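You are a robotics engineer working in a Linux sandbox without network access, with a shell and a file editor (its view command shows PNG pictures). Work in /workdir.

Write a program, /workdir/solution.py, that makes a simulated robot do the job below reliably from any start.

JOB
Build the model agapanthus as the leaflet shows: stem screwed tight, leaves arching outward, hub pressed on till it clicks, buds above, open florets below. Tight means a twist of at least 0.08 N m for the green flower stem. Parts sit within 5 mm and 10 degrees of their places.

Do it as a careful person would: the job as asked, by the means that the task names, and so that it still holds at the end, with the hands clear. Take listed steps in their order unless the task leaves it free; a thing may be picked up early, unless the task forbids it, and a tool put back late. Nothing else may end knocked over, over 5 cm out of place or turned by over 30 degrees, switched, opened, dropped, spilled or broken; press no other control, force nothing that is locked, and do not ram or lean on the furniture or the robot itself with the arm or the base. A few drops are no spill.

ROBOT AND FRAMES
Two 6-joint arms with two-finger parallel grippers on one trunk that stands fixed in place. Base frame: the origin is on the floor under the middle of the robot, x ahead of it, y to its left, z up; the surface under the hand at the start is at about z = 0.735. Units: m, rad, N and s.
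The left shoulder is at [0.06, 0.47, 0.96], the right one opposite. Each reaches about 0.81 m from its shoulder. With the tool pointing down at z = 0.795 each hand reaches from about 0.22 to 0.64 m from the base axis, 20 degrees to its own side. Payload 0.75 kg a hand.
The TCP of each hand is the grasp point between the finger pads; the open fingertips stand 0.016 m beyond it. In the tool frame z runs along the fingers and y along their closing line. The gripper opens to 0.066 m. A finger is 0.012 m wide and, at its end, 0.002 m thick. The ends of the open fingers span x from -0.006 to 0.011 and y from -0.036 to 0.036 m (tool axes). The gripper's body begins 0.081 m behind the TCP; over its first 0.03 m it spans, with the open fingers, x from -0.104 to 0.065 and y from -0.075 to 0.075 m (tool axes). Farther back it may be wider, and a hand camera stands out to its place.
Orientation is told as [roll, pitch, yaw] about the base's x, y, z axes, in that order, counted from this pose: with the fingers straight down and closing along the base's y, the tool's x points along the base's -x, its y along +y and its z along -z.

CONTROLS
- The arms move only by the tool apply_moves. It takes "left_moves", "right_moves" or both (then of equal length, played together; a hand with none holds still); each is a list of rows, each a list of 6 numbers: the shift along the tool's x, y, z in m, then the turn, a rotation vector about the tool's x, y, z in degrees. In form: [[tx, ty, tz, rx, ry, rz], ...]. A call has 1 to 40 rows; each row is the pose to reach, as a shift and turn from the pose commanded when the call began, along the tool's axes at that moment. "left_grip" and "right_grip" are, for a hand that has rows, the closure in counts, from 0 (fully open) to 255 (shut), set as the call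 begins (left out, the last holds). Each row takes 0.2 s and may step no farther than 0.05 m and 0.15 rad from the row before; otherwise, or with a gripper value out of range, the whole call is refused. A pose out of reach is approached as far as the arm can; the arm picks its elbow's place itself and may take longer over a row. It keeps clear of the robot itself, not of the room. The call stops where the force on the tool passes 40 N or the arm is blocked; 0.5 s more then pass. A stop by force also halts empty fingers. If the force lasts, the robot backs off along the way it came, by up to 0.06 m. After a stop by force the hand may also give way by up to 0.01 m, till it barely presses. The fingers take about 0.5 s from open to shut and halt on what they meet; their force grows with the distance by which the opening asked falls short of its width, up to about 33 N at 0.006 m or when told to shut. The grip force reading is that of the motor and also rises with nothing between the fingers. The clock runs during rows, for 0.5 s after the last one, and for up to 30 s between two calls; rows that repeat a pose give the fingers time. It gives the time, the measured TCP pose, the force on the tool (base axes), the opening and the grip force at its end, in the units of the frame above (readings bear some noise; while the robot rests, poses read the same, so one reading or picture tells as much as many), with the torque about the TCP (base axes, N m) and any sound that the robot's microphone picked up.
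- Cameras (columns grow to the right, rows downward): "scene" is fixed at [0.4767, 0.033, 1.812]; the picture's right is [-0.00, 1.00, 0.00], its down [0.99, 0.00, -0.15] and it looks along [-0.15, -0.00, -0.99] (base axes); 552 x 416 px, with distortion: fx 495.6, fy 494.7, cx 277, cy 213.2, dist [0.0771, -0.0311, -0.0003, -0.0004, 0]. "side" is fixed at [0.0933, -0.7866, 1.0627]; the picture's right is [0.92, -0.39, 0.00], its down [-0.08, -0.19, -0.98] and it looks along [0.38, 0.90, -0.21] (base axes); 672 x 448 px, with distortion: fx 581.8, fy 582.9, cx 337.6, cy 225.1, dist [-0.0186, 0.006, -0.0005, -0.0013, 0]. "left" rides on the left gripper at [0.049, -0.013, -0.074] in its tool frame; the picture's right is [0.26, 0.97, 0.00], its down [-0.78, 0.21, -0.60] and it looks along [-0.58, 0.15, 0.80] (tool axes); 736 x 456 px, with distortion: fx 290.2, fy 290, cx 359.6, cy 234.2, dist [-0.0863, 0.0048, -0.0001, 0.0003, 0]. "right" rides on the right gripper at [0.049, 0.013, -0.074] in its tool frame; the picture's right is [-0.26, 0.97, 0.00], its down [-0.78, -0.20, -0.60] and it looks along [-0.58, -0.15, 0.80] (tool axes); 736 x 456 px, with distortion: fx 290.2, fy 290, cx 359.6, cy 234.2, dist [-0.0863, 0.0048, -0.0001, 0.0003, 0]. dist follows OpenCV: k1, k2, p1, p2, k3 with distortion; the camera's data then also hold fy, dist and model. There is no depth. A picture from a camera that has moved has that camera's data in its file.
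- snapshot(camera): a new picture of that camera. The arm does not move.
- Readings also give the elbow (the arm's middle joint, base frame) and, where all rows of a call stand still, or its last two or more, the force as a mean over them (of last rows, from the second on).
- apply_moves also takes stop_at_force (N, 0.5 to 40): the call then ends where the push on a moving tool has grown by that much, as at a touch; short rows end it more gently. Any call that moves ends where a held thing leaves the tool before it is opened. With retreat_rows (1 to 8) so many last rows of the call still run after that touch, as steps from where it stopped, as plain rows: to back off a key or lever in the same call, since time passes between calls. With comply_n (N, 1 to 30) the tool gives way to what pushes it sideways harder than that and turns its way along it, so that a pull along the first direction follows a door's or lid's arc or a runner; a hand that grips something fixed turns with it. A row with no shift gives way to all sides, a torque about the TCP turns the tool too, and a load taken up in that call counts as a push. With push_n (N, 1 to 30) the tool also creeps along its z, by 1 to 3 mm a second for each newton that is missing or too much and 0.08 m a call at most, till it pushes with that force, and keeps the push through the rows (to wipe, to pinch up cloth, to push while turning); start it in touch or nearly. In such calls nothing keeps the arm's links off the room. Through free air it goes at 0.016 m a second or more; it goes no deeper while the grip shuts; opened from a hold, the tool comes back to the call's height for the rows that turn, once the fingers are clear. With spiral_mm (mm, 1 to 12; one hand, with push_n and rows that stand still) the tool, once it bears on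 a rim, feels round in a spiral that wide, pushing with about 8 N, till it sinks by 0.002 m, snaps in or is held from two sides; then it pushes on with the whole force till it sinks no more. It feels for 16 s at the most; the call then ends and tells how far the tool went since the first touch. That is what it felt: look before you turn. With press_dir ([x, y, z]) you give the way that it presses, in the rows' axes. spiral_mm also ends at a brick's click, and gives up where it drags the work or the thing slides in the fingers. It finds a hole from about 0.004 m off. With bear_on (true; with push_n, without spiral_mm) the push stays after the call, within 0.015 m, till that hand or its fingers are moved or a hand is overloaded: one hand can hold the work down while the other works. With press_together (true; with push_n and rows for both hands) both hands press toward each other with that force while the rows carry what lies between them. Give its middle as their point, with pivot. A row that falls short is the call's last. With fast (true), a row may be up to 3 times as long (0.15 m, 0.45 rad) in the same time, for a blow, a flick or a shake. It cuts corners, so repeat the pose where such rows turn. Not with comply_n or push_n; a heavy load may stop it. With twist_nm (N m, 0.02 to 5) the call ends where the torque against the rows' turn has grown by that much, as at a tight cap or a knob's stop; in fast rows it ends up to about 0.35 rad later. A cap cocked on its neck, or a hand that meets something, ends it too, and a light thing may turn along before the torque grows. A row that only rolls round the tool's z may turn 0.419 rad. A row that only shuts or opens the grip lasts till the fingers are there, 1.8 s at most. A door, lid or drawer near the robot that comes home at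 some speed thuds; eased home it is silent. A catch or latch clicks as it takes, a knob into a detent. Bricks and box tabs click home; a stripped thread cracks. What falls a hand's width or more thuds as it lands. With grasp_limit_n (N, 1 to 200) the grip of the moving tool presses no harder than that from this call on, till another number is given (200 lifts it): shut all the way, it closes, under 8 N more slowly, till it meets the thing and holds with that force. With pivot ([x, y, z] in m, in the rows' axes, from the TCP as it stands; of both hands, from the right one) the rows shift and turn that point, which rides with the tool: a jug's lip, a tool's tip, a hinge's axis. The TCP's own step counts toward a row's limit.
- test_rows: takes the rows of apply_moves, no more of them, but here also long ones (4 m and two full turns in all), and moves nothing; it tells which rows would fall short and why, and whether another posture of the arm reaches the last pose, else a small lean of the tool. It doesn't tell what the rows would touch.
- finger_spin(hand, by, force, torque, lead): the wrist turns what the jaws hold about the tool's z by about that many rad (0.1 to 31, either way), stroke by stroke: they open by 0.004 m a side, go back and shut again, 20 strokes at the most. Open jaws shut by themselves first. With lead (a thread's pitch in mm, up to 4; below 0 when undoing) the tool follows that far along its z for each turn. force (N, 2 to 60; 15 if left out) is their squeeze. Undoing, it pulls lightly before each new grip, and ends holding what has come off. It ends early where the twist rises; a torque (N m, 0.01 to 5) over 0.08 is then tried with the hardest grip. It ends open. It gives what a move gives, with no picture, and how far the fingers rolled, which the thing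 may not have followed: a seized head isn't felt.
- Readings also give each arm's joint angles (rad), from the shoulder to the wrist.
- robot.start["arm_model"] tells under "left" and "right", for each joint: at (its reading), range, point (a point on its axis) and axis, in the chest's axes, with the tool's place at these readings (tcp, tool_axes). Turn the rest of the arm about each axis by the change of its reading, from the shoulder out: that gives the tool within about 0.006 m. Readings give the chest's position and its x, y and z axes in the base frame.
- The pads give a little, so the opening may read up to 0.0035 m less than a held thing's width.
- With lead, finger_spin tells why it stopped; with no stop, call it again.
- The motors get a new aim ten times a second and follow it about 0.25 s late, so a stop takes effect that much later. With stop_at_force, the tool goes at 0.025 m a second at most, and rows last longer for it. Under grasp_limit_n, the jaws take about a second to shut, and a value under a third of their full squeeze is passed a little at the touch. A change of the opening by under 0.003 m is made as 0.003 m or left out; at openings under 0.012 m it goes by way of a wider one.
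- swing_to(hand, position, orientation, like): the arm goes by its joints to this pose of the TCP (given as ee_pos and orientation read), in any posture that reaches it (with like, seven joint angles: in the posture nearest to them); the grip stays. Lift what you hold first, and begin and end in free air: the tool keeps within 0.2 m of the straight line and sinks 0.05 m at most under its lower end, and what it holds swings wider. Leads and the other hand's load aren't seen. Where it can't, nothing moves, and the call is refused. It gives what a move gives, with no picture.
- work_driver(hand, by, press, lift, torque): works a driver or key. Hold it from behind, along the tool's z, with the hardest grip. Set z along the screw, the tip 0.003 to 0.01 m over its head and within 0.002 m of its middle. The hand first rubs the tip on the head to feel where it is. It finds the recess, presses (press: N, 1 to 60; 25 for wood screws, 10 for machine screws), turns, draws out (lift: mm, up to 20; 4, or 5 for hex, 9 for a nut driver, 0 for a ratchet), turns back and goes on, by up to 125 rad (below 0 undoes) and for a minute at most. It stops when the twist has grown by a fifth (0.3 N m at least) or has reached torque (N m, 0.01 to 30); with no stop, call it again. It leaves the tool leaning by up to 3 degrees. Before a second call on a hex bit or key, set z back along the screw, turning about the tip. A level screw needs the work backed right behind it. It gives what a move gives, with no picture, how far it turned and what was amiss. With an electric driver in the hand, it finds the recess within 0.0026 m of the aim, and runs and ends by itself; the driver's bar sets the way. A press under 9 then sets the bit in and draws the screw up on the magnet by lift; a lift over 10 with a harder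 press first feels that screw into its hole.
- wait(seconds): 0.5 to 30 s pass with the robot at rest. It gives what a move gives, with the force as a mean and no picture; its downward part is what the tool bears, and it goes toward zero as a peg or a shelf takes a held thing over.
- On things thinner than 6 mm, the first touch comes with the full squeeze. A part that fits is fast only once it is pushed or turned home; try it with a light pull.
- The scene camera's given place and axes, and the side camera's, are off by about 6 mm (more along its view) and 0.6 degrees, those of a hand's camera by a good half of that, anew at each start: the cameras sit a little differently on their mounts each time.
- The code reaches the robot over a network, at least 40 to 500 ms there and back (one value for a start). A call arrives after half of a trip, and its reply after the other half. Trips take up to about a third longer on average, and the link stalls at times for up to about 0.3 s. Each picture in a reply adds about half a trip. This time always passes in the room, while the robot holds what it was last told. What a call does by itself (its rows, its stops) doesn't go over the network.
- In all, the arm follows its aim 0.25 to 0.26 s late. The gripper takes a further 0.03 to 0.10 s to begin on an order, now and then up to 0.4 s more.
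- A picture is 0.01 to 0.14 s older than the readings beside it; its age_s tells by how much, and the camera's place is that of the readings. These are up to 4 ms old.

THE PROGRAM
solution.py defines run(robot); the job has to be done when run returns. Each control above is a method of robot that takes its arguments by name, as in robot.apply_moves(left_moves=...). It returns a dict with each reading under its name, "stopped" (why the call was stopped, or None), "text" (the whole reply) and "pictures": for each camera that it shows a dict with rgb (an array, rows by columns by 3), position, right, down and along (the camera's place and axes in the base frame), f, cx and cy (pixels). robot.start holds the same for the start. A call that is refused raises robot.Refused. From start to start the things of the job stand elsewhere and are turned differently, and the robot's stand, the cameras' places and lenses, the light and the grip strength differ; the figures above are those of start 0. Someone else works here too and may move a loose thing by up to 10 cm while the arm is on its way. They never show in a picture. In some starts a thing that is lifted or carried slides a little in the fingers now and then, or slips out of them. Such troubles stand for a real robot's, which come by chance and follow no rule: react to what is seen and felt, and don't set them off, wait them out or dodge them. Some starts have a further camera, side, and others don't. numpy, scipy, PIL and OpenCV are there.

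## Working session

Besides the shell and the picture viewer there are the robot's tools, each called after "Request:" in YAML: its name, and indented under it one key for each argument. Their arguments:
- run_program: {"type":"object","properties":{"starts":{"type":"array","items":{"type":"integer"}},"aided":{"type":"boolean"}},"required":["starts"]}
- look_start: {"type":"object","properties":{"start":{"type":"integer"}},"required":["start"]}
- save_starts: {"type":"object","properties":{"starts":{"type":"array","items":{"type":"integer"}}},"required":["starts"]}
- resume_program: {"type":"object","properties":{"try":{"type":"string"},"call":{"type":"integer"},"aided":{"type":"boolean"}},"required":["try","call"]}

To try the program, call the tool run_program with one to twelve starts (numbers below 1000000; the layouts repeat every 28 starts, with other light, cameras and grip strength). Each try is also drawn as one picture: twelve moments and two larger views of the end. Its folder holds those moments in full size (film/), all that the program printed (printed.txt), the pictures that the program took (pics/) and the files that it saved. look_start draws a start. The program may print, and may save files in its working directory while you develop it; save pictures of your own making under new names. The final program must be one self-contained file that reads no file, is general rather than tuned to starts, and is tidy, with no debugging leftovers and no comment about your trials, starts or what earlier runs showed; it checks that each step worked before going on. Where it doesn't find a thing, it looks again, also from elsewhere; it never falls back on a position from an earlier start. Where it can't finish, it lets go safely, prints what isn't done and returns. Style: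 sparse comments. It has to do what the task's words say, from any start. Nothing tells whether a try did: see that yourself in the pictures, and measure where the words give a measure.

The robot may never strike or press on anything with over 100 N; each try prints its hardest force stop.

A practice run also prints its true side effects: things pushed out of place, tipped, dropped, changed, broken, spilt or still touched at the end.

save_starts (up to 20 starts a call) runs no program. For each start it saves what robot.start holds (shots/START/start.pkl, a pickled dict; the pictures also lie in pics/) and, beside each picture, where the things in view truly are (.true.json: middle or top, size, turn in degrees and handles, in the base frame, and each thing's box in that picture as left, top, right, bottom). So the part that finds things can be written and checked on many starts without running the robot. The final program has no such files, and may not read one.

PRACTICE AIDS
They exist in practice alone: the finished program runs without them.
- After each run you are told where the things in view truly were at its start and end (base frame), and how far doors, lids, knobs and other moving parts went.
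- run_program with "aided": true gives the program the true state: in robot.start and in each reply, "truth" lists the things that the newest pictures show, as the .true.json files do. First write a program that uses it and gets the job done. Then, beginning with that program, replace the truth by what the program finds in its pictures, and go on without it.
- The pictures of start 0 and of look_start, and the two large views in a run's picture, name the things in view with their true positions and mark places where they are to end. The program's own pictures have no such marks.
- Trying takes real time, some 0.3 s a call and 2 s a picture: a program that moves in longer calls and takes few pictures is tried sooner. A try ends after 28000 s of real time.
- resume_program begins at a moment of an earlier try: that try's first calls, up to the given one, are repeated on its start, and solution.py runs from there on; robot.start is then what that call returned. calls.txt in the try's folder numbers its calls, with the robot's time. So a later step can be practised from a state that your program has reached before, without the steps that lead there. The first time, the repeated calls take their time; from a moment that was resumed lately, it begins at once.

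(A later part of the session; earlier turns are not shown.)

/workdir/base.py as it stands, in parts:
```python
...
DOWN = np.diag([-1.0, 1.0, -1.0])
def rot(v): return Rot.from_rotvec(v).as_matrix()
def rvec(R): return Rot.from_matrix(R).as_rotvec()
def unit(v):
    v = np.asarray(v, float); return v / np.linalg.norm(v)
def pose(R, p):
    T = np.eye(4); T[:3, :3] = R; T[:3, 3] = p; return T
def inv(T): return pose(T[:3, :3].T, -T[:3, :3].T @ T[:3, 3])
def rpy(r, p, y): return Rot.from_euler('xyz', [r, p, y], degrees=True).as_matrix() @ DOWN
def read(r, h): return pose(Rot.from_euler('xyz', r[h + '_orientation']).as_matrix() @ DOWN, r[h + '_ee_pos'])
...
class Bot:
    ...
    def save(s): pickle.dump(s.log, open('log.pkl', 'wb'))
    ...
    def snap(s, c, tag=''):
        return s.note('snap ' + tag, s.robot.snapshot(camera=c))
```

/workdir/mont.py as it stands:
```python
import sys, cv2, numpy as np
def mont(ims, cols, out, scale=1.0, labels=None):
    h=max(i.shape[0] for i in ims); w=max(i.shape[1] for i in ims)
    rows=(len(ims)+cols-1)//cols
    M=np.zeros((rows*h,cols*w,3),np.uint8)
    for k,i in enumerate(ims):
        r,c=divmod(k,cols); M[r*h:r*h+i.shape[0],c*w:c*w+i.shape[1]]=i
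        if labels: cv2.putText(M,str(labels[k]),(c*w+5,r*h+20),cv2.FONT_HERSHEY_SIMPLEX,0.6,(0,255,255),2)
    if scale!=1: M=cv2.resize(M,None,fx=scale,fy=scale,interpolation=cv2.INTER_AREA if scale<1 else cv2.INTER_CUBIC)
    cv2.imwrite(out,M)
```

```bash
cd /workdir; ls -la runs/003_start0 runs/003_start0/film; ls runs/003_start0/pics | tr '\n' ' '; cut -c1-900 runs/003_start0/printed.txt; head -c 900 runs/003_start0/calls.txt; df -h .
```

```text
runs/003_start0:
total 22360
drwxr-xr-x 4 agent agent     4096 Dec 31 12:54 .
drwxr-xr-x 3 agent agent     4096 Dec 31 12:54 ..
-rw-r--r-- 1 agent agent      737 Jan  1  1970 calls.txt
drwxr-xr-x 2 agent agent     4096 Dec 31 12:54 film
-rw-r--r-- 1 agent agent   982837 Jan  1  1970 film.png
-rw-r--r-- 1 agent agent 21880155 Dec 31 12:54 log.pkl
drwxr-xr-x 2 agent agent     4096 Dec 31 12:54 pics
-rw-r--r-- 1 agent agent     7107 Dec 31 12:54 printed.txt
-rw-r--r-- 1 agent agent     3380 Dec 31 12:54 solution.py

runs/003_start0/film:
total 2116
drwxr-xr-x 2 agent agent   4096 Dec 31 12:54 .
drwxr-xr-x 4 agent agent   4096 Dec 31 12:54 ..
-rw-r--r-- 1 agent agent 188741 Jan  1  1970 00_0s.png
-rw-r--r-- 1 agent agent 176891 Jan  1  1970 01_6s.png
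-rw-r--r-- 1 agent agent 176891 Jan  1  1970 02_6s.png
-rw-r--r-- 1 agent agent 177755 Jan  1  1970 03_11s.png
-rw-r--r-- 1 agent agent 173812 Jan  1  1970 04_16s.png
-rw-r--r-- 1 agent agent 173812 Jan  1  1970 05_16s.png
-rw-r--r-- 1 agent agent 173365 Jan  1  1970 06_21s.png
-rw-r--r-- 1 agent agent 173365 Jan  1  1970 07_21s.png
-rw-r--r-- 1 agent agent 173839 Jan  1  1970 08_28s.png
-rw-r--r-- 1 agent agent 174738 Jan  1  1970 09_33s.png
-rw-r--r-- 1 agent agent 174738 Jan  1  1970 10_33s.png
-rw-r--r-- 1 agent agent 188887 Jan  1  1970 11_33s.png
000_left.json 000_left.png 000_right.json 000_right.png 000_scene.json 000_scene.png 000_side.json 000_side.png 002_left.json 002_left.png 004_left.json 004_left.png 006_left.json 006_left.png 009_left.json 009_left.png 011_left.json 011_left.png 013_left.json 013_left.png 015_left.json 015_left.png 018_left.json 018_left.png 020_left.json 020_left.png 024_right.json 024_right.png 026_right.json 026_right.png 028_right.json 028_right.png 031_right.json 031_right.png 033_right.json 033_right.png 036_right.json 036_right.png 038_right.json 038_right.png 040_right.json 040_right.png 043_right.json 043_right.png ['Refused', 'start']
[{'name': 'stone plinth', 'centre': [0.5, 0.041, 0.761], 'size': [0.11, 0.11, 0.052], 'yaw': -113.0, 'tilt': 0, 'foot_top_z': [0.735, 0.787]}, {'name': 'strap leaf', 'centre': [0.375, -0.302, 0.786], 'size': [0.072, 0.02, 0.095], 'yaw': -90.0, 'tilt': 1, 'foot_top_z': [0.738, 0.834]}, {'name': 'strap leaf', 'centre': [0.425, -0.302, 0.786], 'size': [0.072, 0.02, 0.095], 'yaw': -90.0, 'tilt': 1, 'foot_top_z': [0.738, 0.834]}, {'name': 'strap leaf', 'centre': [0.475, -0.302, 0.786], 'size': [0.072, 0.02, 0.095], 'yaw': -90.0, 'tilt': 1, 'foot_top_z': [0.738, 0.834]}, {'name': 'strap leaf', 'centre':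 [0.525, -0.302, 0.786], 'size': [0.072, 0.02, 0.095], 'yaw': -90.0, 'tilt': 1, 'foot_top_z': [0.738, 0.834]}, {'name': 'purple bud', 'centre': [0.388, 0.398, 0.778], 'size': [0.014, 0.013, 0.078], 'yaw': -88.0, 'tilt': 0, 'foot_top_z': [0.739, 0.816]}, {'name': 'purple bud', 'centre': [0.389, 0
t: 1.8
left_ee_pos: [0.4978, 0.1037, 1.0011]
left_orientation: [-0.002, -0.6, -0.255]
left_force: [-2.8, 3.9, -1.2]
left_ft_torque: [0.07, 0.08, 0.0]
left_opening: 0.0659
left_gripper_force: 0.1
left_joint angles: [0.799, 0.412, 0.0, 1.309, -0.372, 0.925, 0.691]
left_elbow: [0.1821, 0.3449, 1.211]
right_ee_pos: [0.3094, -0.1709, 1.0711]
right_orientation: [-0.006, 0.007, -0.006]
right_force: [-0.8, -1.2, 0.6]
right_ft_torque: [0.01, -0.04, 0.02]
right_opening: 0.0659
right_gripper_force: 0.0
right_joint angles: [0.874, 0.11, 0.0, 1.398, 0.003, 1.644, 0.878]
right_elbow: [0.119, -0.3991, 1.252]
left joints allow a turn about the tool's z of: [3.665, -2.269]
chest position: [0.0001, -0.0, 0.96]
chest axes: [[1.0, 0.0, 0.0], [0.0, 1.0, 0.0], [0.0, 0.0, 1.0]] ['stopped', 'text', 't', 'left_ee_pos', 'left_orientation', 'left_force', 'left_ft_torque', 'left_opening', 'left_gripper_force', 'left_joint angles', 'left_elbow', 'right_ee_pos', 'right_orientation', 'right_force', 'right_ft_torque', 'right_opening', 'right_gripper_force', 'right_joint angles', 'right_elbow', "left joints allow a turn about the tool's z of", 'chest position', 'chest axes', 'truth', 'pictures'] []
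taken ['stopped', 'text', 'taken', 'truth', 'pictures']
[0.6295, 0.128, 0.9528] [-0.005, -0.609, -0.256] [-6.7, 4.7, -1.8] 3.5
[0.6308, 0.0787, 0.9522] [-0.011, -0.609, -0.253] [-2.9, 2.3, -0.9] 4.6
[0.6302, 0.0779, 0.9513] [-0.009, -0.609, -0.253] [-1.3, 1.6, 0.4] 5.5
[0.5948, 0.101, 0.8489] [0.014, -0.574, -0.263] [6.5, -5.9, -1.3] 7.0
[0.5935, 0.1881, 0.8522] [0.005, -0.581, -0.26] [5.4, -3.3, -0.4] 8.5
[0.5944, 0.276, 0.8541] [-0.005, -0.581, -0.257] [4.1, -2.0, -1.7] 9.8
[0.5799, 0.2668, 0.8257] [-0.012, -0.618, -0.248] [1.2, 0.1, 1.3] 10.9
[0.5758, 0.0994, 0.822] [-0.002, -0.611, -0.262] [-4.6, 4.2, 0.9] 12.8
[0.416, -0.1102, 0.875] [-0.002, 0.007, -0.005] [-3.0, -2.8, 0.3] 18.5
[0.4022, -0.1084, 0.8378] [0.009, -0.004, -0.003] [0.7, 0.5, 1.3] 19.6
[0.4406, -0.1078, 0.8425] [0.007, 0.513, 0.002] [-5.5, -4.8, -0.8] 21.3
[0.3606, -0.1131, 0.7788] [-0.03, -0.51, 0.009] [2.8, 4.1, -2.4] 23.9
[0.38, -0.1092, 0.9348] [-0.033, -0.508, 0.017] [0.1, -0.1, -3.0] 25.8
[0.4503, -0.2074, 0.9088] [-0.019, -0.503, 0.006] [2.6, 3.2, -0.7] 27.5
[0.4888, -0.2094, 0.9421] [0.005, -0.006, 0.003] [-5.4, -2.9, -1.3] 29.2
[0.4778, -0.0602, 0.9174] [0.005, 0.002, 0.005] [-1.6, -1.5, 1.4] 31.2
[0.4874, -0.0488, 0.8469] [0.005, 0.002, 0.003] [-1.5, -1.6, 0.5] 32.7
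[{'name': 'stone plinth', 'centre': [0.5, 0.041, 0.761], 'size': [0.11, 0.11, 0.052], 'yaw': -113.0, 'tilt': 0, 'foot_top_z': [0.735, 0.787]}, {'name': 'strap leaf', 'centre': [0.375, -0.302, 0.786], 'size': [0.072, 0.02, 0.095], 'yaw': -90.0, 'tilt': 1, 'foot_top_z': [0.738, 0.834]}, {'name': 'strap leaf', 'centre': [0.425, -0.302, 0.786], 'size': [0.072, 0.02, 0.095], 'yaw': -90.0, 'tilt': 1, 'foot_top_z': [0.738, 0.834]}, {'name': 'strap leaf', 'centre': [0.475, -0.302, 0.786], 'size': [0.072, 0.02, 0.095], 'yaw': -90.0, 'tilt': 1, 'foot_top_z': [0.738, 0.834]}, {'name': 'strap leaf', 'centre': [0.525, -0.302, 0.786], 'size': [0.072, 0.02, 0.095], 'yaw': -90.0, 'tilt': 1, 'foot_top_z': [0.738, 0.834]}, {'name': 'purple bud', 'centre': [0.388, 0.398, 0.778], 'size': [0.014, 0.013, 0.078], 'yaw': -88.0, 'tilt': 0, 'foot_top_z': [0.739, 0.816]}, {'name': 'purple bud', 'centre': [0.389, 0
1 1.8 s apply_moves
2 1.9 s snapshot
3 3.5 s apply_moves
4 3.6 s snapshot
5 4.6 s apply_moves
6 4.7 s snapshot
7 5.5 s apply_moves
8 5.6 s snapshot
9 7.0 s apply_moves
10 7.1 s snapshot
11 8.5 s apply_moves
12 8.6 s snapshot
13 9.8 s apply_moves
14 9.9 s snapshot
15 10.9 s apply_moves
16 11.0 s snapshot
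17 12.8 s apply_moves
18 12.9 s snapshot
19 16.3 s apply_moves
20 18.5 s apply_moves
21 18.6 s snapshot
22 19.6 s apply_moves
23 19.7 s snapshot
24 21.3 s apply_moves
25 21.4 s snapshot
26 23.9 s apply_moves
27 24.0 s snapshot
28 25.8 s apply_moves
29 25.9 s snapshot
30 27.5 s apply_moves
31 27.6 s snapshot
32 29.2 s apply_moves
33 29.3 s snapshot
34 31.2 s apply_moves
35 31.3 s snapshot
36 32.7 s apply_moves
37 32.8 s snapshot
Filesystem      Size  Used Avail Use% Mounted on
/dev/vda        252G  1.6G   80G   2% /
```

View /workdir/runs/003_start0/film.png

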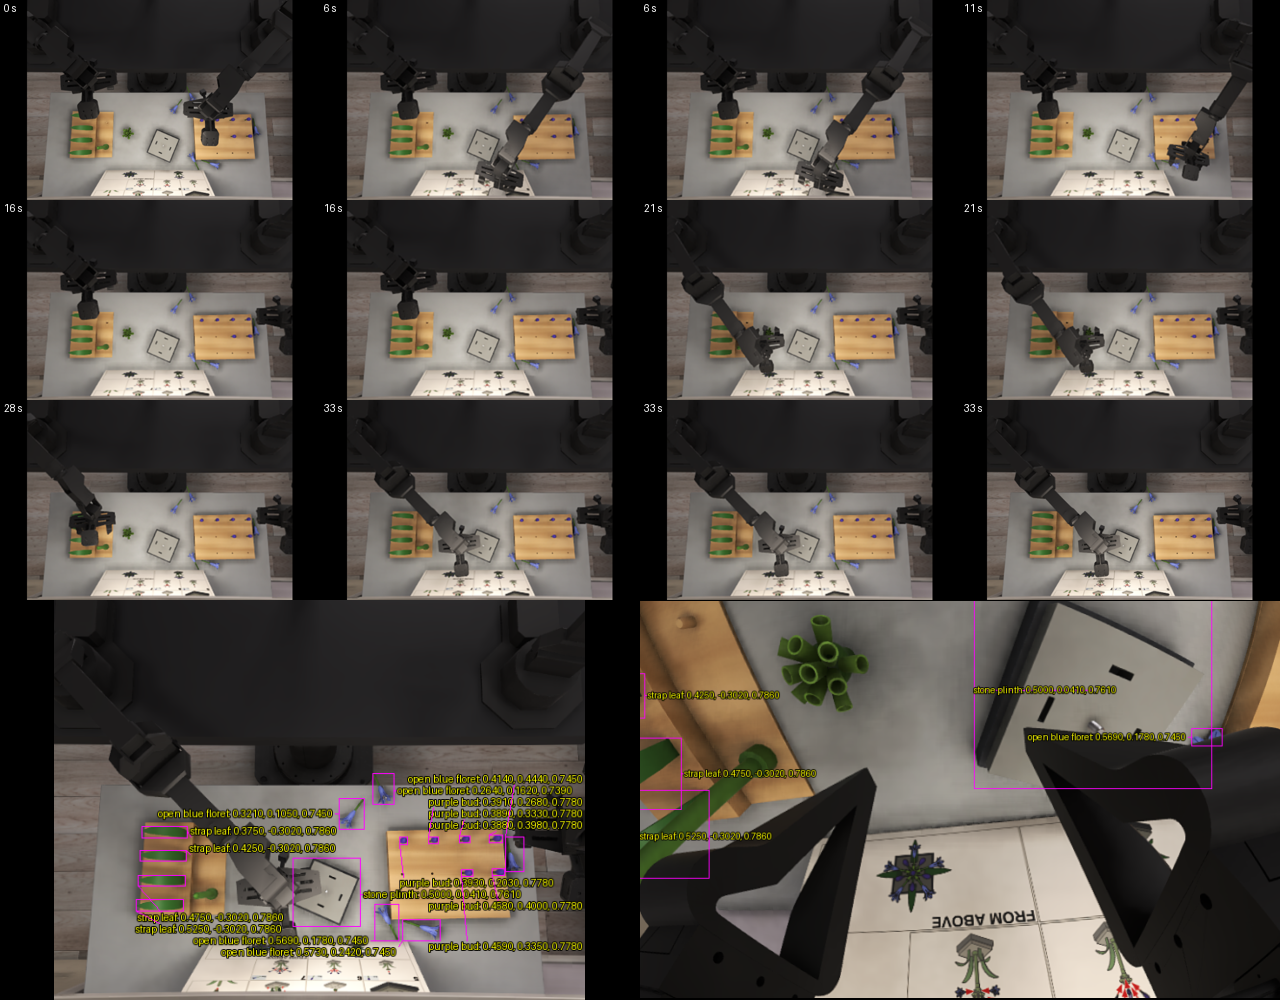

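```bash
cd /workdir; python3 -c "
from mont import *
import pickle
L=pickle.load(open('runs/003_start0/log.pkl','rb'))
for i in (5,34): print({k:v for k,v in L[i].items() if not k.startswith(('left_','right_','chest')) and k not in('text','truth','pictures','cmd')})
d='runs/003_start0/pics/'
mont([cv2.imread(d+f'{i:03d}_left.png')[::-1,::-1] for i in (4,6,11,20)],2,'v/a.png',1.35)
mont([cv2.imread(d+f'{i:03d}_right.png')[::-1,::-1] for i in (24,26,28,31,36,38)],2,'v/b.png',1.3)
"
```

```text
{'stopped': None, 't': 4.6, 'left hand out of reach, approached as far as the arm can': 'row 2 (row 2: the arm is stretched; short by 0.005 m and 0.0 rad)', "left joints allow a turn about the tool's z of": [3.491, -2.618], 'tag': 'move'}
{'stopped': None, 't': 31.2, 'right hand out of reach, approached as far as the arm can': 'row 6 (row 6: the arm is stretched; short by 0.01 m and 0.0 rad)', "right joints allow a turn about the tool's z of": [2.269, -3.84], 'tag': 'move'}
```

View /workdir/v/a.png

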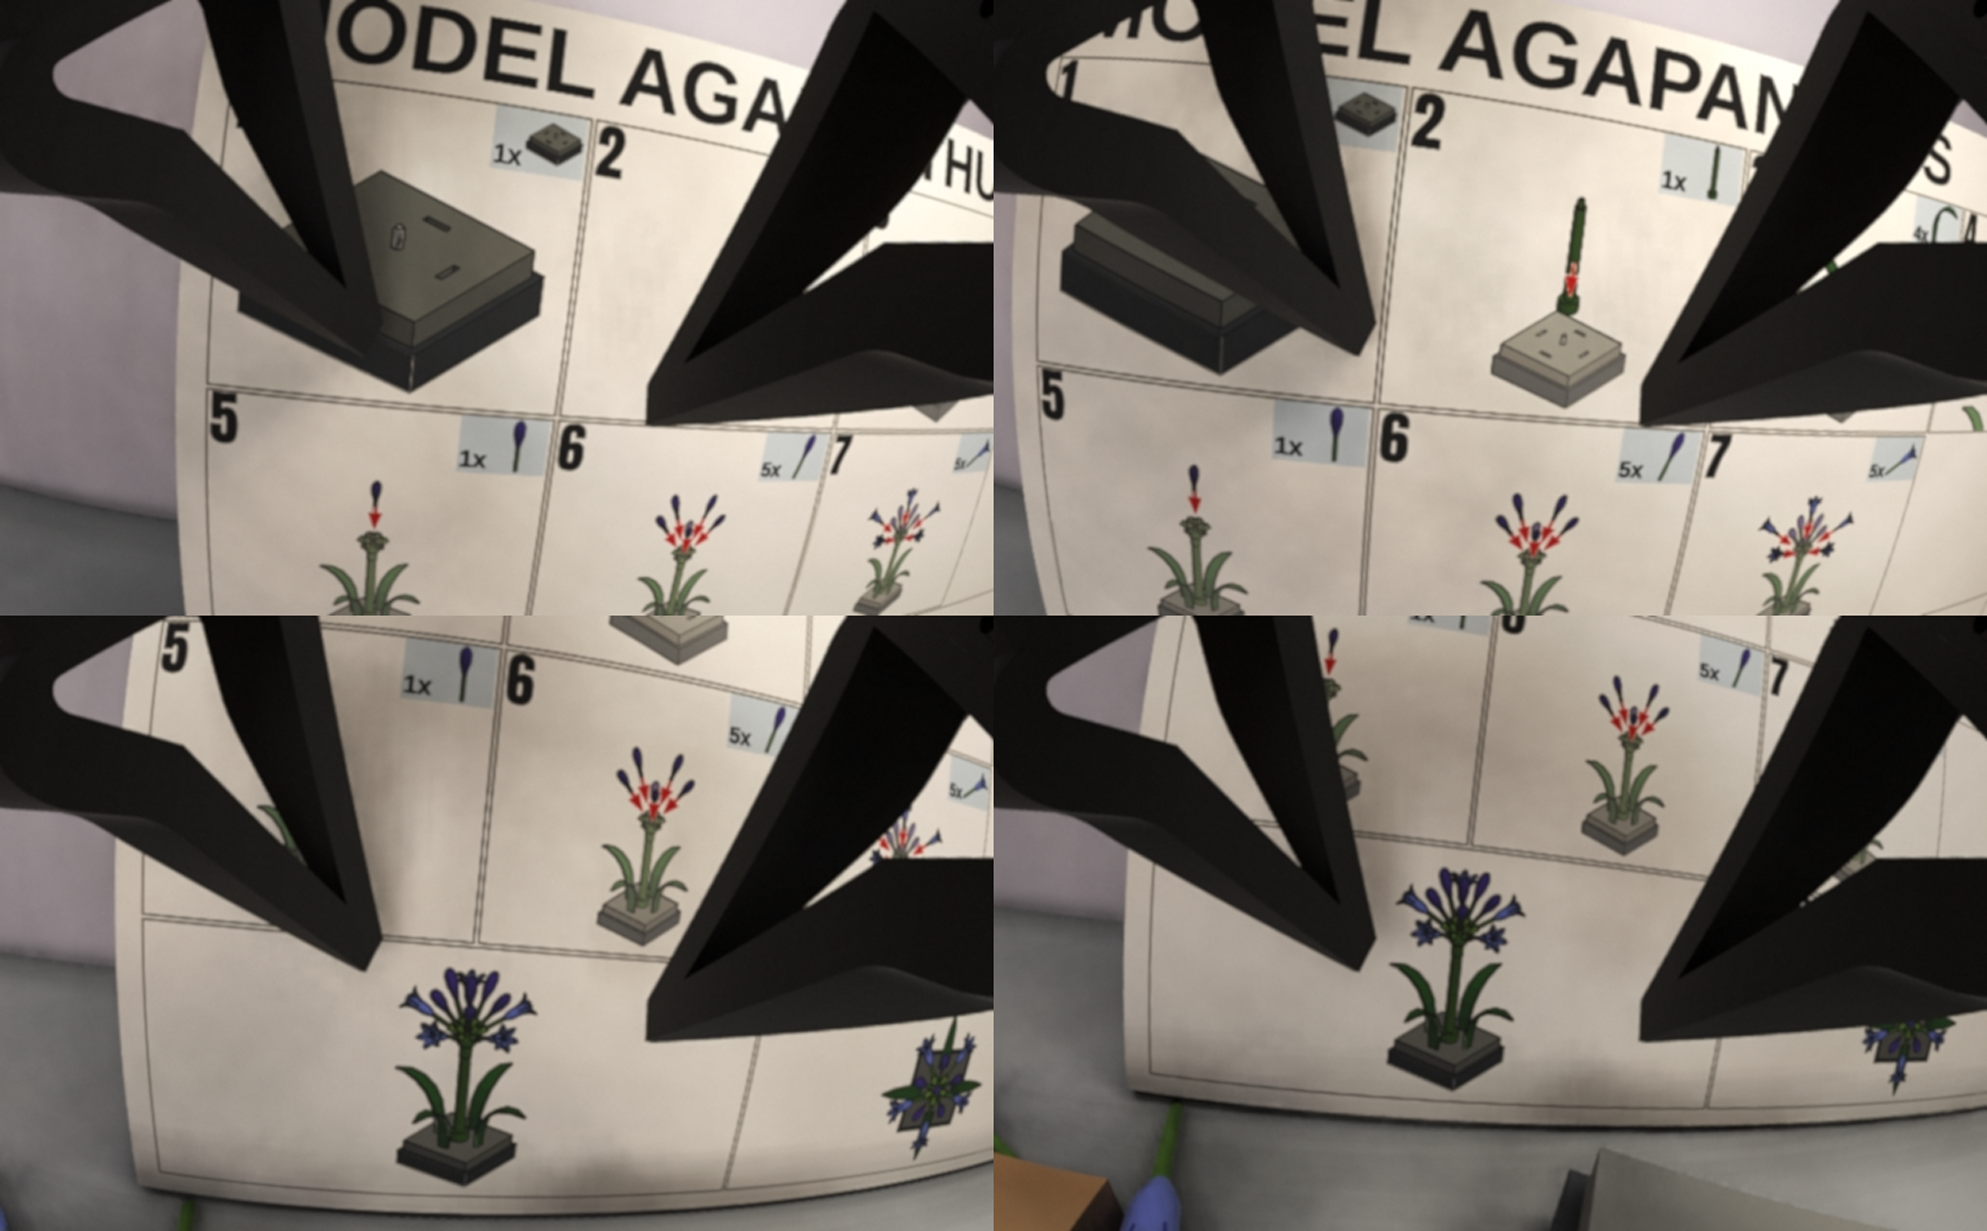

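View /workdir/v/b.png

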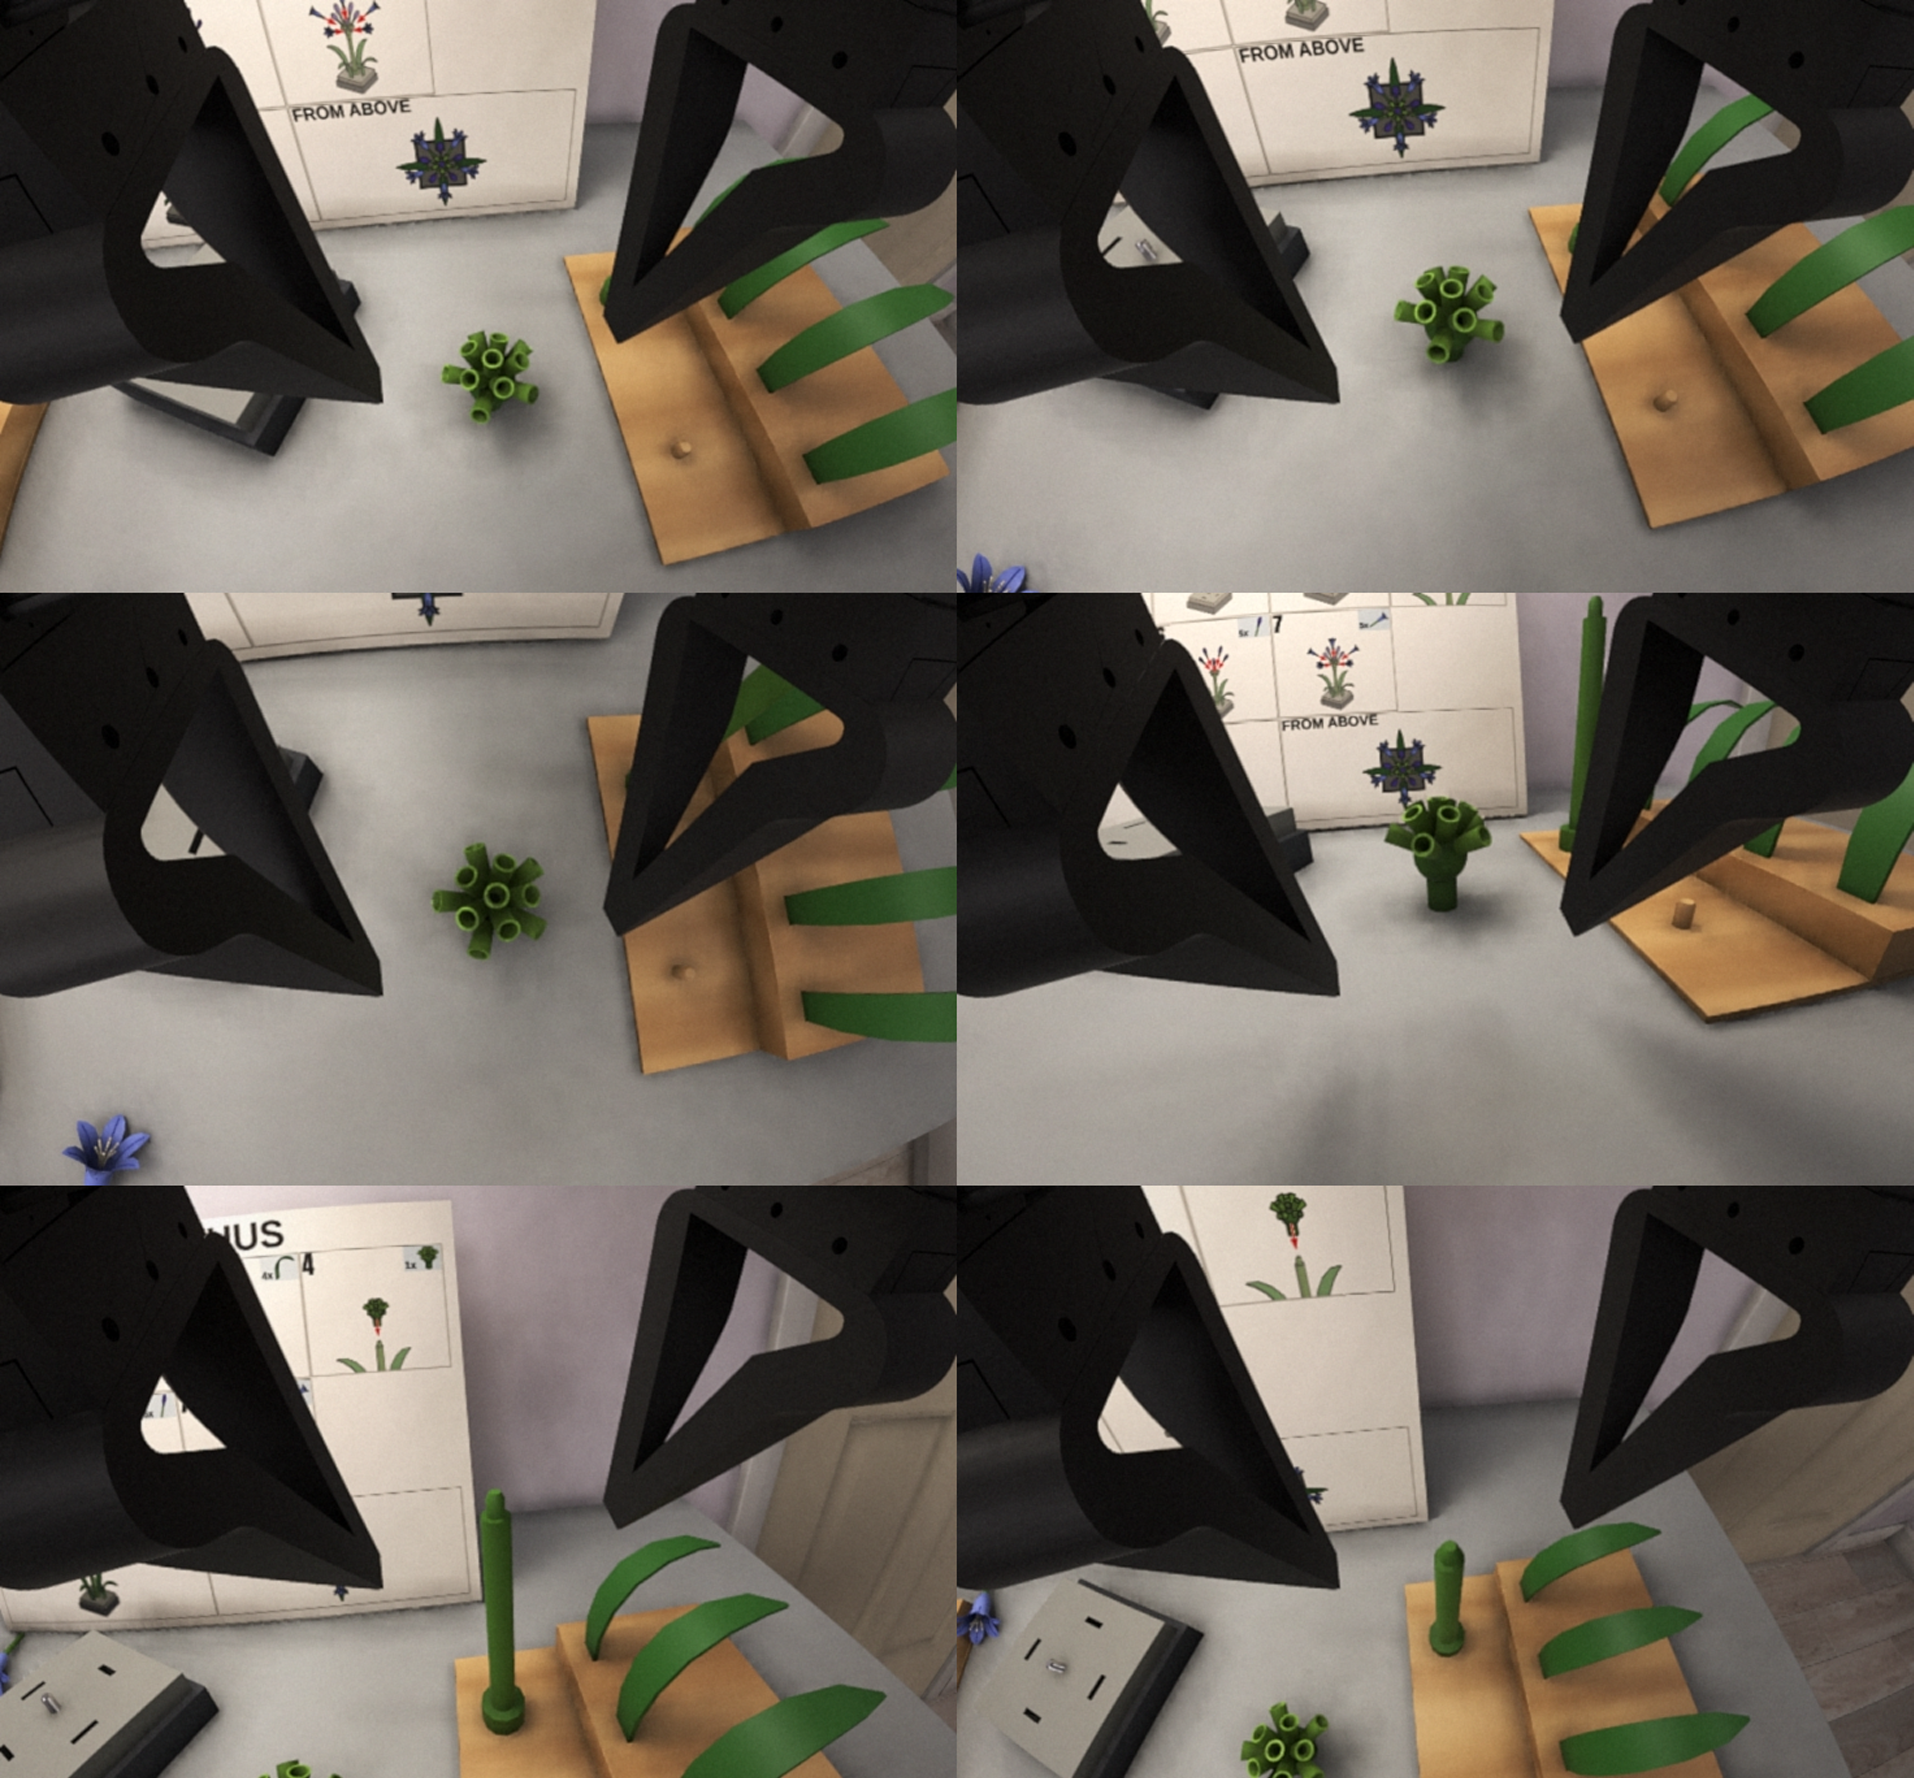

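```bash
cd /workdir; cat > kin.py <<'E'
SIDE = {'left': -1.0, 'right': 1.0}
UPPER, CRANK, FORE, HAND = 0.30585, 0.19596, 0.3, 0.1998
Q_LO = np.array([-3.054, -1.815, 0.035, -3.054, -1.832, -3.054])
Q_HI = np.array([3.054, 1.221, 3.106, 3.054, 2.199, 3.054])
def axis_rot(k, a):
    a = np.asarray(a, float)
    R = np.zeros(a.shape + (3, 3)); i, j = (k + 1) % 3, (k + 2) % 3
    R[..., k, k] = 1; R[..., i, i] = R[..., j, j] = np.cos(a)
    R[..., j, i] = np.sin(a); R[..., i, j] = -np.sin(a)
    return R
FLANGE = np.array([[0, 0, 1.0], [0, 1, 0], [-1, 0, 0]])
def shoulder(h): return np.array([0.06, -0.47 * SIDE[h], 0.96])
def chain(h, q):
    q = np.asarray(q, float); s = SIDE[h]
    R1 = axis_rot(2, s * q[..., 0])
    elbow = shoulder(h) + UPPER * (R1 @ axis_rot(1, q[..., 1] + CRANK))[..., 2]
    R3 = R1 @ axis_rot(1, q[..., 1] + q[..., 2] - np.pi / 2)
    wrist = elbow + FORE * R3[..., 0]
    R4 = R3 @ axis_rot(0, s * q[..., 3])
    R = R4 @ axis_rot(1, q[..., 4]) @ axis_rot(0, s * q[..., 5]) @ FLANGE
    T = np.zeros(q.shape[:-1] + (4, 4)); T[..., 3, 3] = 1
    T[..., :3, :3] = R; T[..., :3, 3] = wrist + HAND * R[..., 2]
    return T, elbow, wrist
def fk(h, q): return chain(h, q)[0]
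def ik(h, T, flip=False):
    s = SIDE[h]
    w = T[..., :3, 3] - HAND * T[..., :3, 2] - shoulder(h)
    r = np.hypot(w[..., 0], w[..., 1]); d = np.hypot(r, w[..., 2])
    az = np.arctan2(w[..., 1], w[..., 0])
    a = np.arccos(np.clip((UPPER ** 2 + d ** 2 - FORE ** 2) / (2 * UPPER * d), -1, 1))
    bend = np.arccos(np.clip((d ** 2 - UPPER ** 2 - FORE ** 2) / (2 * UPPER * FORE), -1, 1))
    q1 = np.arctan2(r, w[..., 2]) - a - CRANK
    q2 = bend + CRANK
    R3 = axis_rot(2, az) @ axis_rot(1, q1 + q2 - np.pi / 2)
    M = np.swapaxes(R3, -1, -2) @ T[..., :3, :3] @ FLANGE.T
    f = -1.0 if flip else 1.0
    q4 = f * np.arccos(np.clip(M[..., 0, 0], -1, 1))
    q3 = np.arctan2(f * M[..., 1, 0], -f * M[..., 2, 0])
    q5 = np.arctan2(f * M[..., 0, 1], f * M[..., 0, 2])
    return np.stack([s * az, q1, q2, s * q3, q4, s * q5], -1), d
def joints(r, h): return np.array(r[h + '_joint angles'])[[0, 1, 3, 4, 5, 6]]
E
python3 -c "
exec(open('base.py').read()+open('kin.py').read())
np.set_printoptions(precision=1,suppress=True,linewidth=200)
L=pickle.load(open('runs/003_start0/log.pkl','rb'))
for i,r in enumerate(L):
    if 'left_ee_pos' not in r: continue
    h='left' if i<20 else 'right'
    q=joints(r,h);T=read(r,h);F=fk(h,q)
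    print(i,h,q,(T[:3,3]-F[:3,3])*1e3,rvec(T[:3,:3]@F[:3,:3].T)*1e3,'ik',(ik(h,T)[0]-q)*1e3,'cmd-q',(ik(h,r['cmd'][h])[0]-q)*1e3)
"
```

```text
0 left [0.7 0.3 1.5 0.  1.4 0.7] [0.1 0.4 0. ] [ 0.6 -1.2  2. ] ik [-0.3 -0.8  1.  -1.3 -0.7  1.9] cmd-q [-0.3 -0.8  1.  -1.3 -0.7  1.9]
1 left [ 0.8  0.4  1.3 -0.4  0.9  0.7] [ 0.1  0.3 -0.1] [-1.6 -0.2  2.1] ik [-0.5 -0.7  1.6 -0.4 -1.5  2.7] cmd-q [  2.9   9.5  -6.7  -9.8 -11.5   6.1]
3 left [ 0.6  0.8  0.8 -0.2  1.   0.4] [ 0.1  0.1 -0.2] [-0.5  0.2  1.4] ik [-0.1  0.4 -0.1 -0.5 -0.1  1.7] cmd-q [ -2.8  -3.7  17.6  -3.7 -15.   -0.9]
5 left [ 0.7  1.1  0.3 -0.2  1.2  0.4] [0.3 0.5 0.1] [-1.4  0.2  1.8] ik [-0.9 -4.3  8.6  0.3 -4.6  2.4] cmd-q [ 76.1  48.9 -61.  -46.8  31.4  69.2]
7 left [ 0.7  1.1  0.2 -0.2  1.2  0.4] [ 0.1  0.4 -0.2] [-0.4 -0.2  0.8] ik [ -0.6 -15.4  31.8  -1.3 -16.2   4.4] cmd-q [171.   60.7 -43.  -96.7  30.1 168.1]
9 left [ 0.7  0.9  1.  -0.3  0.7  0.6] [-0.4  0.2 -0.3] [1.2 0.  2.2] ik [ 0.8 -0.4  1.7 -3.3  0.6  4.6] cmd-q [ 180.   407.1 -842.   -11.5  433.2   37.2]
11 left [ 0.5  0.7  1.4 -0.3  0.5  0.5] [-0.1  0.6 -0.8] [-0.1  0.6  2.9] ik [-0.5  0.5  1.8 -2.6 -1.1  4.7] cmd-q [ 214.8  358.8 -736.8  -39.3  396.   127.1]
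13 left [ 0.4  0.6  1.6 -0.1  0.4  0.2] [ 0.4 -0.1  0.1] [-1.3 -1.1  0.6] ik [-0.2  0.6 -0.9  0.8 -1.3  0.1] cmd-q [ 260.1  196.7 -411.6 -204.1  238.2  360.9]
15 left [ 0.4  0.6  1.7 -0.3  0.3  0.4] [-0.1  0.2 -0.4] [-0.9  0.1  1.8] ik [-0.3  0.5  1.  -2.  -1.5  3.8] cmd-q [ 266.4  221.1 -409.1 -172.4  265.6  340. ]
17 left [ 0.7  0.8  1.2 -0.4  0.6  0.7] [0.3 0.7 0.1] [-0.4  0.5  2.4] ik [-1.1 -0.4  0.2  0.2  0.7  1.1] cmd-q [  177.6   511.7 -1012.     71.7   530.    -48. ]
19 left [ 0.2 -0.   1.8  0.   1.3  0.2] [-0.1 -0.5  0.3] [-0.1 -2.3  0.8] ik [ 1.6 -1.7  1.1 -0.3 -1.8  2.4] cmd-q [ 372.3  173.8 -247.6  -10.    70.4  373.3]
20 right [0.8 0.6 1.3 0.  1.3 0.8] [-0.3  0.1 -0.1] [-0.2  1.2 -2.1] ik [0.3 0.  0.2 0.8 0.8 2.1] cmd-q [ -3.6  11.9  -3.6  -3.  -13.8  -5.6]
22 right [0.8 0.6 1.4 0.  1.1 0.8] [0.3 0.2 0.9] [ 2.4 -1.4 -1.7] ik [-0.4 -2.   0.3  0.6 -1.   1. ] cmd-q [  2.    7.5  11.8  -3.  -12.7   2. ]
24 right [0.6 1.2 0.4 0.3 2.  0.7] [-0.2  0.1  0.1] [-0.3 -0.6 -1.9] ik [ 0.2 -4.1  7.8 -0.3 -4.5  0.7] cmd-q [-2.4  2.8  5.8  0.5  3.7 -0.9]
26 right [ 1.1  0.6  1.8 -0.8  0.7  1.7] [-0.  -0.1  0.1] [-0.3 -1.7  0.1] ik [ 0.6 -0.2  0.9 -3.2  0.3  3.2] cmd-q [  4.5 -31.4  15.5 -14.6 -10.   16.5]
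28 right [ 1.   0.3  1.6 -0.5  1.   1.3] [ 0.6 -0.3  0.1] [ 1.1 -0.9 -2.6] ik [-1.3  0.  -0.1 -0.9 -0.5  2.2] cmd-q [ -3.  -36.1   5.6   0.7  -3.2   2. ]
30 right [ 0.7  0.3  1.8 -0.5  0.7  1.1] [-0.   0.2  0.1] [ 1.1 -0.7  0.7] ik [ 0.1 -0.4  0.4 -0.  -1.4  0. ] cmd-q [ -4.3 -34.6  16.6  -3.9 -11.7  -1.6]
32 right [0.5 0.5 1.2 0.  1.4 0.5] [-0.2  0.  -0.2] [-0.6 -0.5 -0.7] ik [ 0.6 -0.6  1.9 -0.8 -1.4  1.4] cmd-q [-1.2  9.3 -7.9 -2.   6.2  2.8]
34 right [0.8 1.1 0.2 0.  1.8 0.8] [ 0.3 -0.5 -0.3] [-0.3  0.5 -1.2] ik [-1.  -4.4  9.8  0.1 -4.9  0.2] cmd-q [109.   74.9 -50.   -5.  -22.3 114. ]
36 right [0.8 1.2 0.2 0.  1.7 0.8] [ 0.2 -0.2  0.1] [-0.4  0.4 -1.6] ik [ -0.6  15.3 -31.    0.   16.3   1.2] cmd-q [104.9  53.6 -31.   -5.  -19.9 108.9]
```

```bash
cd /workdir
cat >> base.py <<'E'
E
cat > probe_common.py <<'E'
import time
class Bot2(Bot):
    def note(s, tag, r):
        d = {k: v for k, v in r.items() if k not in ('pictures',)}
        d['tag'] = tag; d['cmd'] = {h: T.copy() for h, T in s.cmd.items()}; d['wall'] = time.time()
        d['pictures'] = {c: {k: v for k, v in p.items() if k != 'rgb'} for c, p in (r.get('pictures') or {}).items()}
        s.log.append(d)
        if 'left_ee_pos' in r: s.r = r
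        for k in r:
            if 'out of reach' in k: print('SHORT', len(s.log), r[k])
        if r.get('stopped'): print('STOP', len(s.log), r['stopped'])
        return r
    def swing(s, h, T):
        o = Rot.from_matrix(T[:3, :3] @ DOWN).as_euler('xyz')
        r = s.robot.swing_to(hand=h, position=list(T[:3, 3]), orientation=list(o), like=s.r[h + '_joint angles'])
        s.cmd[h] = T.copy()
        if not hasattr(s, 'q'): s.q = {}
        s.q[h] = ik(h, T, joints(r, h)[4] < 0)[0]
        return s.note('swing', r)
    def movej(s, goal, hold=0, rate=1.0, **kw):
        n = 1
        while True:
            P = {h: fk(h, s.q[h] + np.linspace(0, 1, n + 1)[:, None] * (q - s.q[h])) for h, q in goal.items()}
            if all(np.linalg.norm(np.diff(p[:, :3, 3], axis=0), axis=1).max() < 0.04 * rate and Rot.from_matrix(np.swapaxes(p[:-1, :3, :3], 1, 2) @ p[1:, :3, :3]).magnitude().max() < 0.14 * rate for p in P.values()): break
            n += 1
        P = {h: list(p[1:]) + [p[-1]] * hold for h, p in P.items()}
        for a in range(0, n + hold, 40):
            args = {}
            for h, p in P.items():
                D = [inv(s.cmd[h]) @ T for T in p[a:a + 40]]
                args[h + '_moves'] = [list(d[:3, 3]) + list(np.degrees(rvec(d[:3, :3]))) for d in D]
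                s.cmd[h] = p[a:a + 40][-1]
            r = s.note('move', s.robot.apply_moves(**args, **kw))
        for h in goal: s.q[h] = np.array(goal[h])
        s.log[-1]['qcmd'] = {h: q.copy() for h, q in s.q.items()}
        return r
CAM = {'left': pose(np.array([[0.2588, 0.9659, 0], [-0.7752, 0.2077, -0.5967], [-0.5764, 0.1544, 0.8025]]).T, [0.049, -0.013, -0.074]),
       'right': pose(np.array([[-0.2588, 0.9659, 0], [-0.7752, -0.2077, -0.5967], [-0.5764, -0.1544, 0.8025]]).T, [0.049, 0.013, -0.074])}
HULL = np.array([[x, y, z] for x in (-0.12, 0.065) for y in (-0.075, 0.075) for z in (-0.075, -0.14)] + [[0, 0.04, 0.016], [0, -0.04, 0.016]])
def look_pose(h, target, eye, roll):
    z = unit(np.subtract(target, eye)); x = unit(np.cross([1, 0.01, 0.3], z)); y = np.cross(z, x)
    T = pose(np.array([x, y, z]).T @ rot([0, 0, roll]), eye) @ inv(CAM[h])
    T[:3, :3] = Rot.from_matrix(T[:3, :3]).as_matrix()
    return T
E
cat base.py kin.py probe_common.py > solution.py; cat >> solution.py <<'E'
def run(robot):
    b = Bot2(robot)
    rng = np.random.default_rng(1)
    try:
        pl = [t for t in robot.start['truth'] if 'plinth' in t['name']][0]['centre']
        park = {h: pose(rpy(0, 0, 0), [0.27, -0.45 * SIDE[h], 1.0]) for h in SIDE}
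        for h in SIDE: b.swing(h, park[h])
        print(b.r['text'])
        def ok(h, q):
            T = fk(h, q); P = HULL @ np.swapaxes(T[..., :3, :3], -1, -2) + T[..., None, :3, 3]
            return (P[..., 2] > np.where(P[..., 1] < pl[1] - 0.12, 0.93, 0.85)).all() and P[..., 0].max() < 0.58 and (q > Q_LO + 0.1).all() and (q < Q_HI - 0.1).all()
        for h in SIDE:
            n = 0
            while n < 24:
                tg = np.array([pl[0], pl[1] - SIDE[h] * rng.uniform(0, 0.3), 0.76])
                d = unit([rng.normal() - 0.3, rng.normal() - 0.3 * SIDE[h], 1.5])
                T = look_pose(h, tg, tg + d * rng.uniform(0.2, 0.36), rng.uniform(-3.14, 3.14))
                T = T @ CAM[h] @ pose(rot([-0.25, 0, 0]), [0, 0, 0]) @ inv(CAM[h])
                q, dist = ik(h, T)
                if dist > 0.595 or q[4] < 0.3 or np.abs(q - b.q[h]).max() > 1.6: continue
                if not ok(h, b.q[h] + np.linspace(0, 1, 20)[:, None] * (q - b.q[h])): continue
                b.movej({h: q}, hold=1); b.snap(h); n += 1
            b.movej({h: ik(h, pose(rpy(0, 0, 0), [0.35, -0.25 * SIDE[h], 1.05]))[0]})
            b.movej({h: ik(h, park[h])[0]})
        b.snap('scene'); b.snap('side')
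        h = 'left'
        q0 = ik(h, pose(rpy(10, -30, -30), [0.45, 0.1, 0.93]))[0]
        b.movej({h: q0})
        for j in range(6):
            q = q0.copy()
            for d in [1] * 7 + [-1] * 14 + [1] * 7:
                q[j] += d * (0.008 if j == 1 else 0.005)
                b.movej({h: q}); b.log[-1]['j'] = j
        b.note('wait', robot.wait(seconds=3))
    finally:
        b.save()
E
```

```text
(no output)
```

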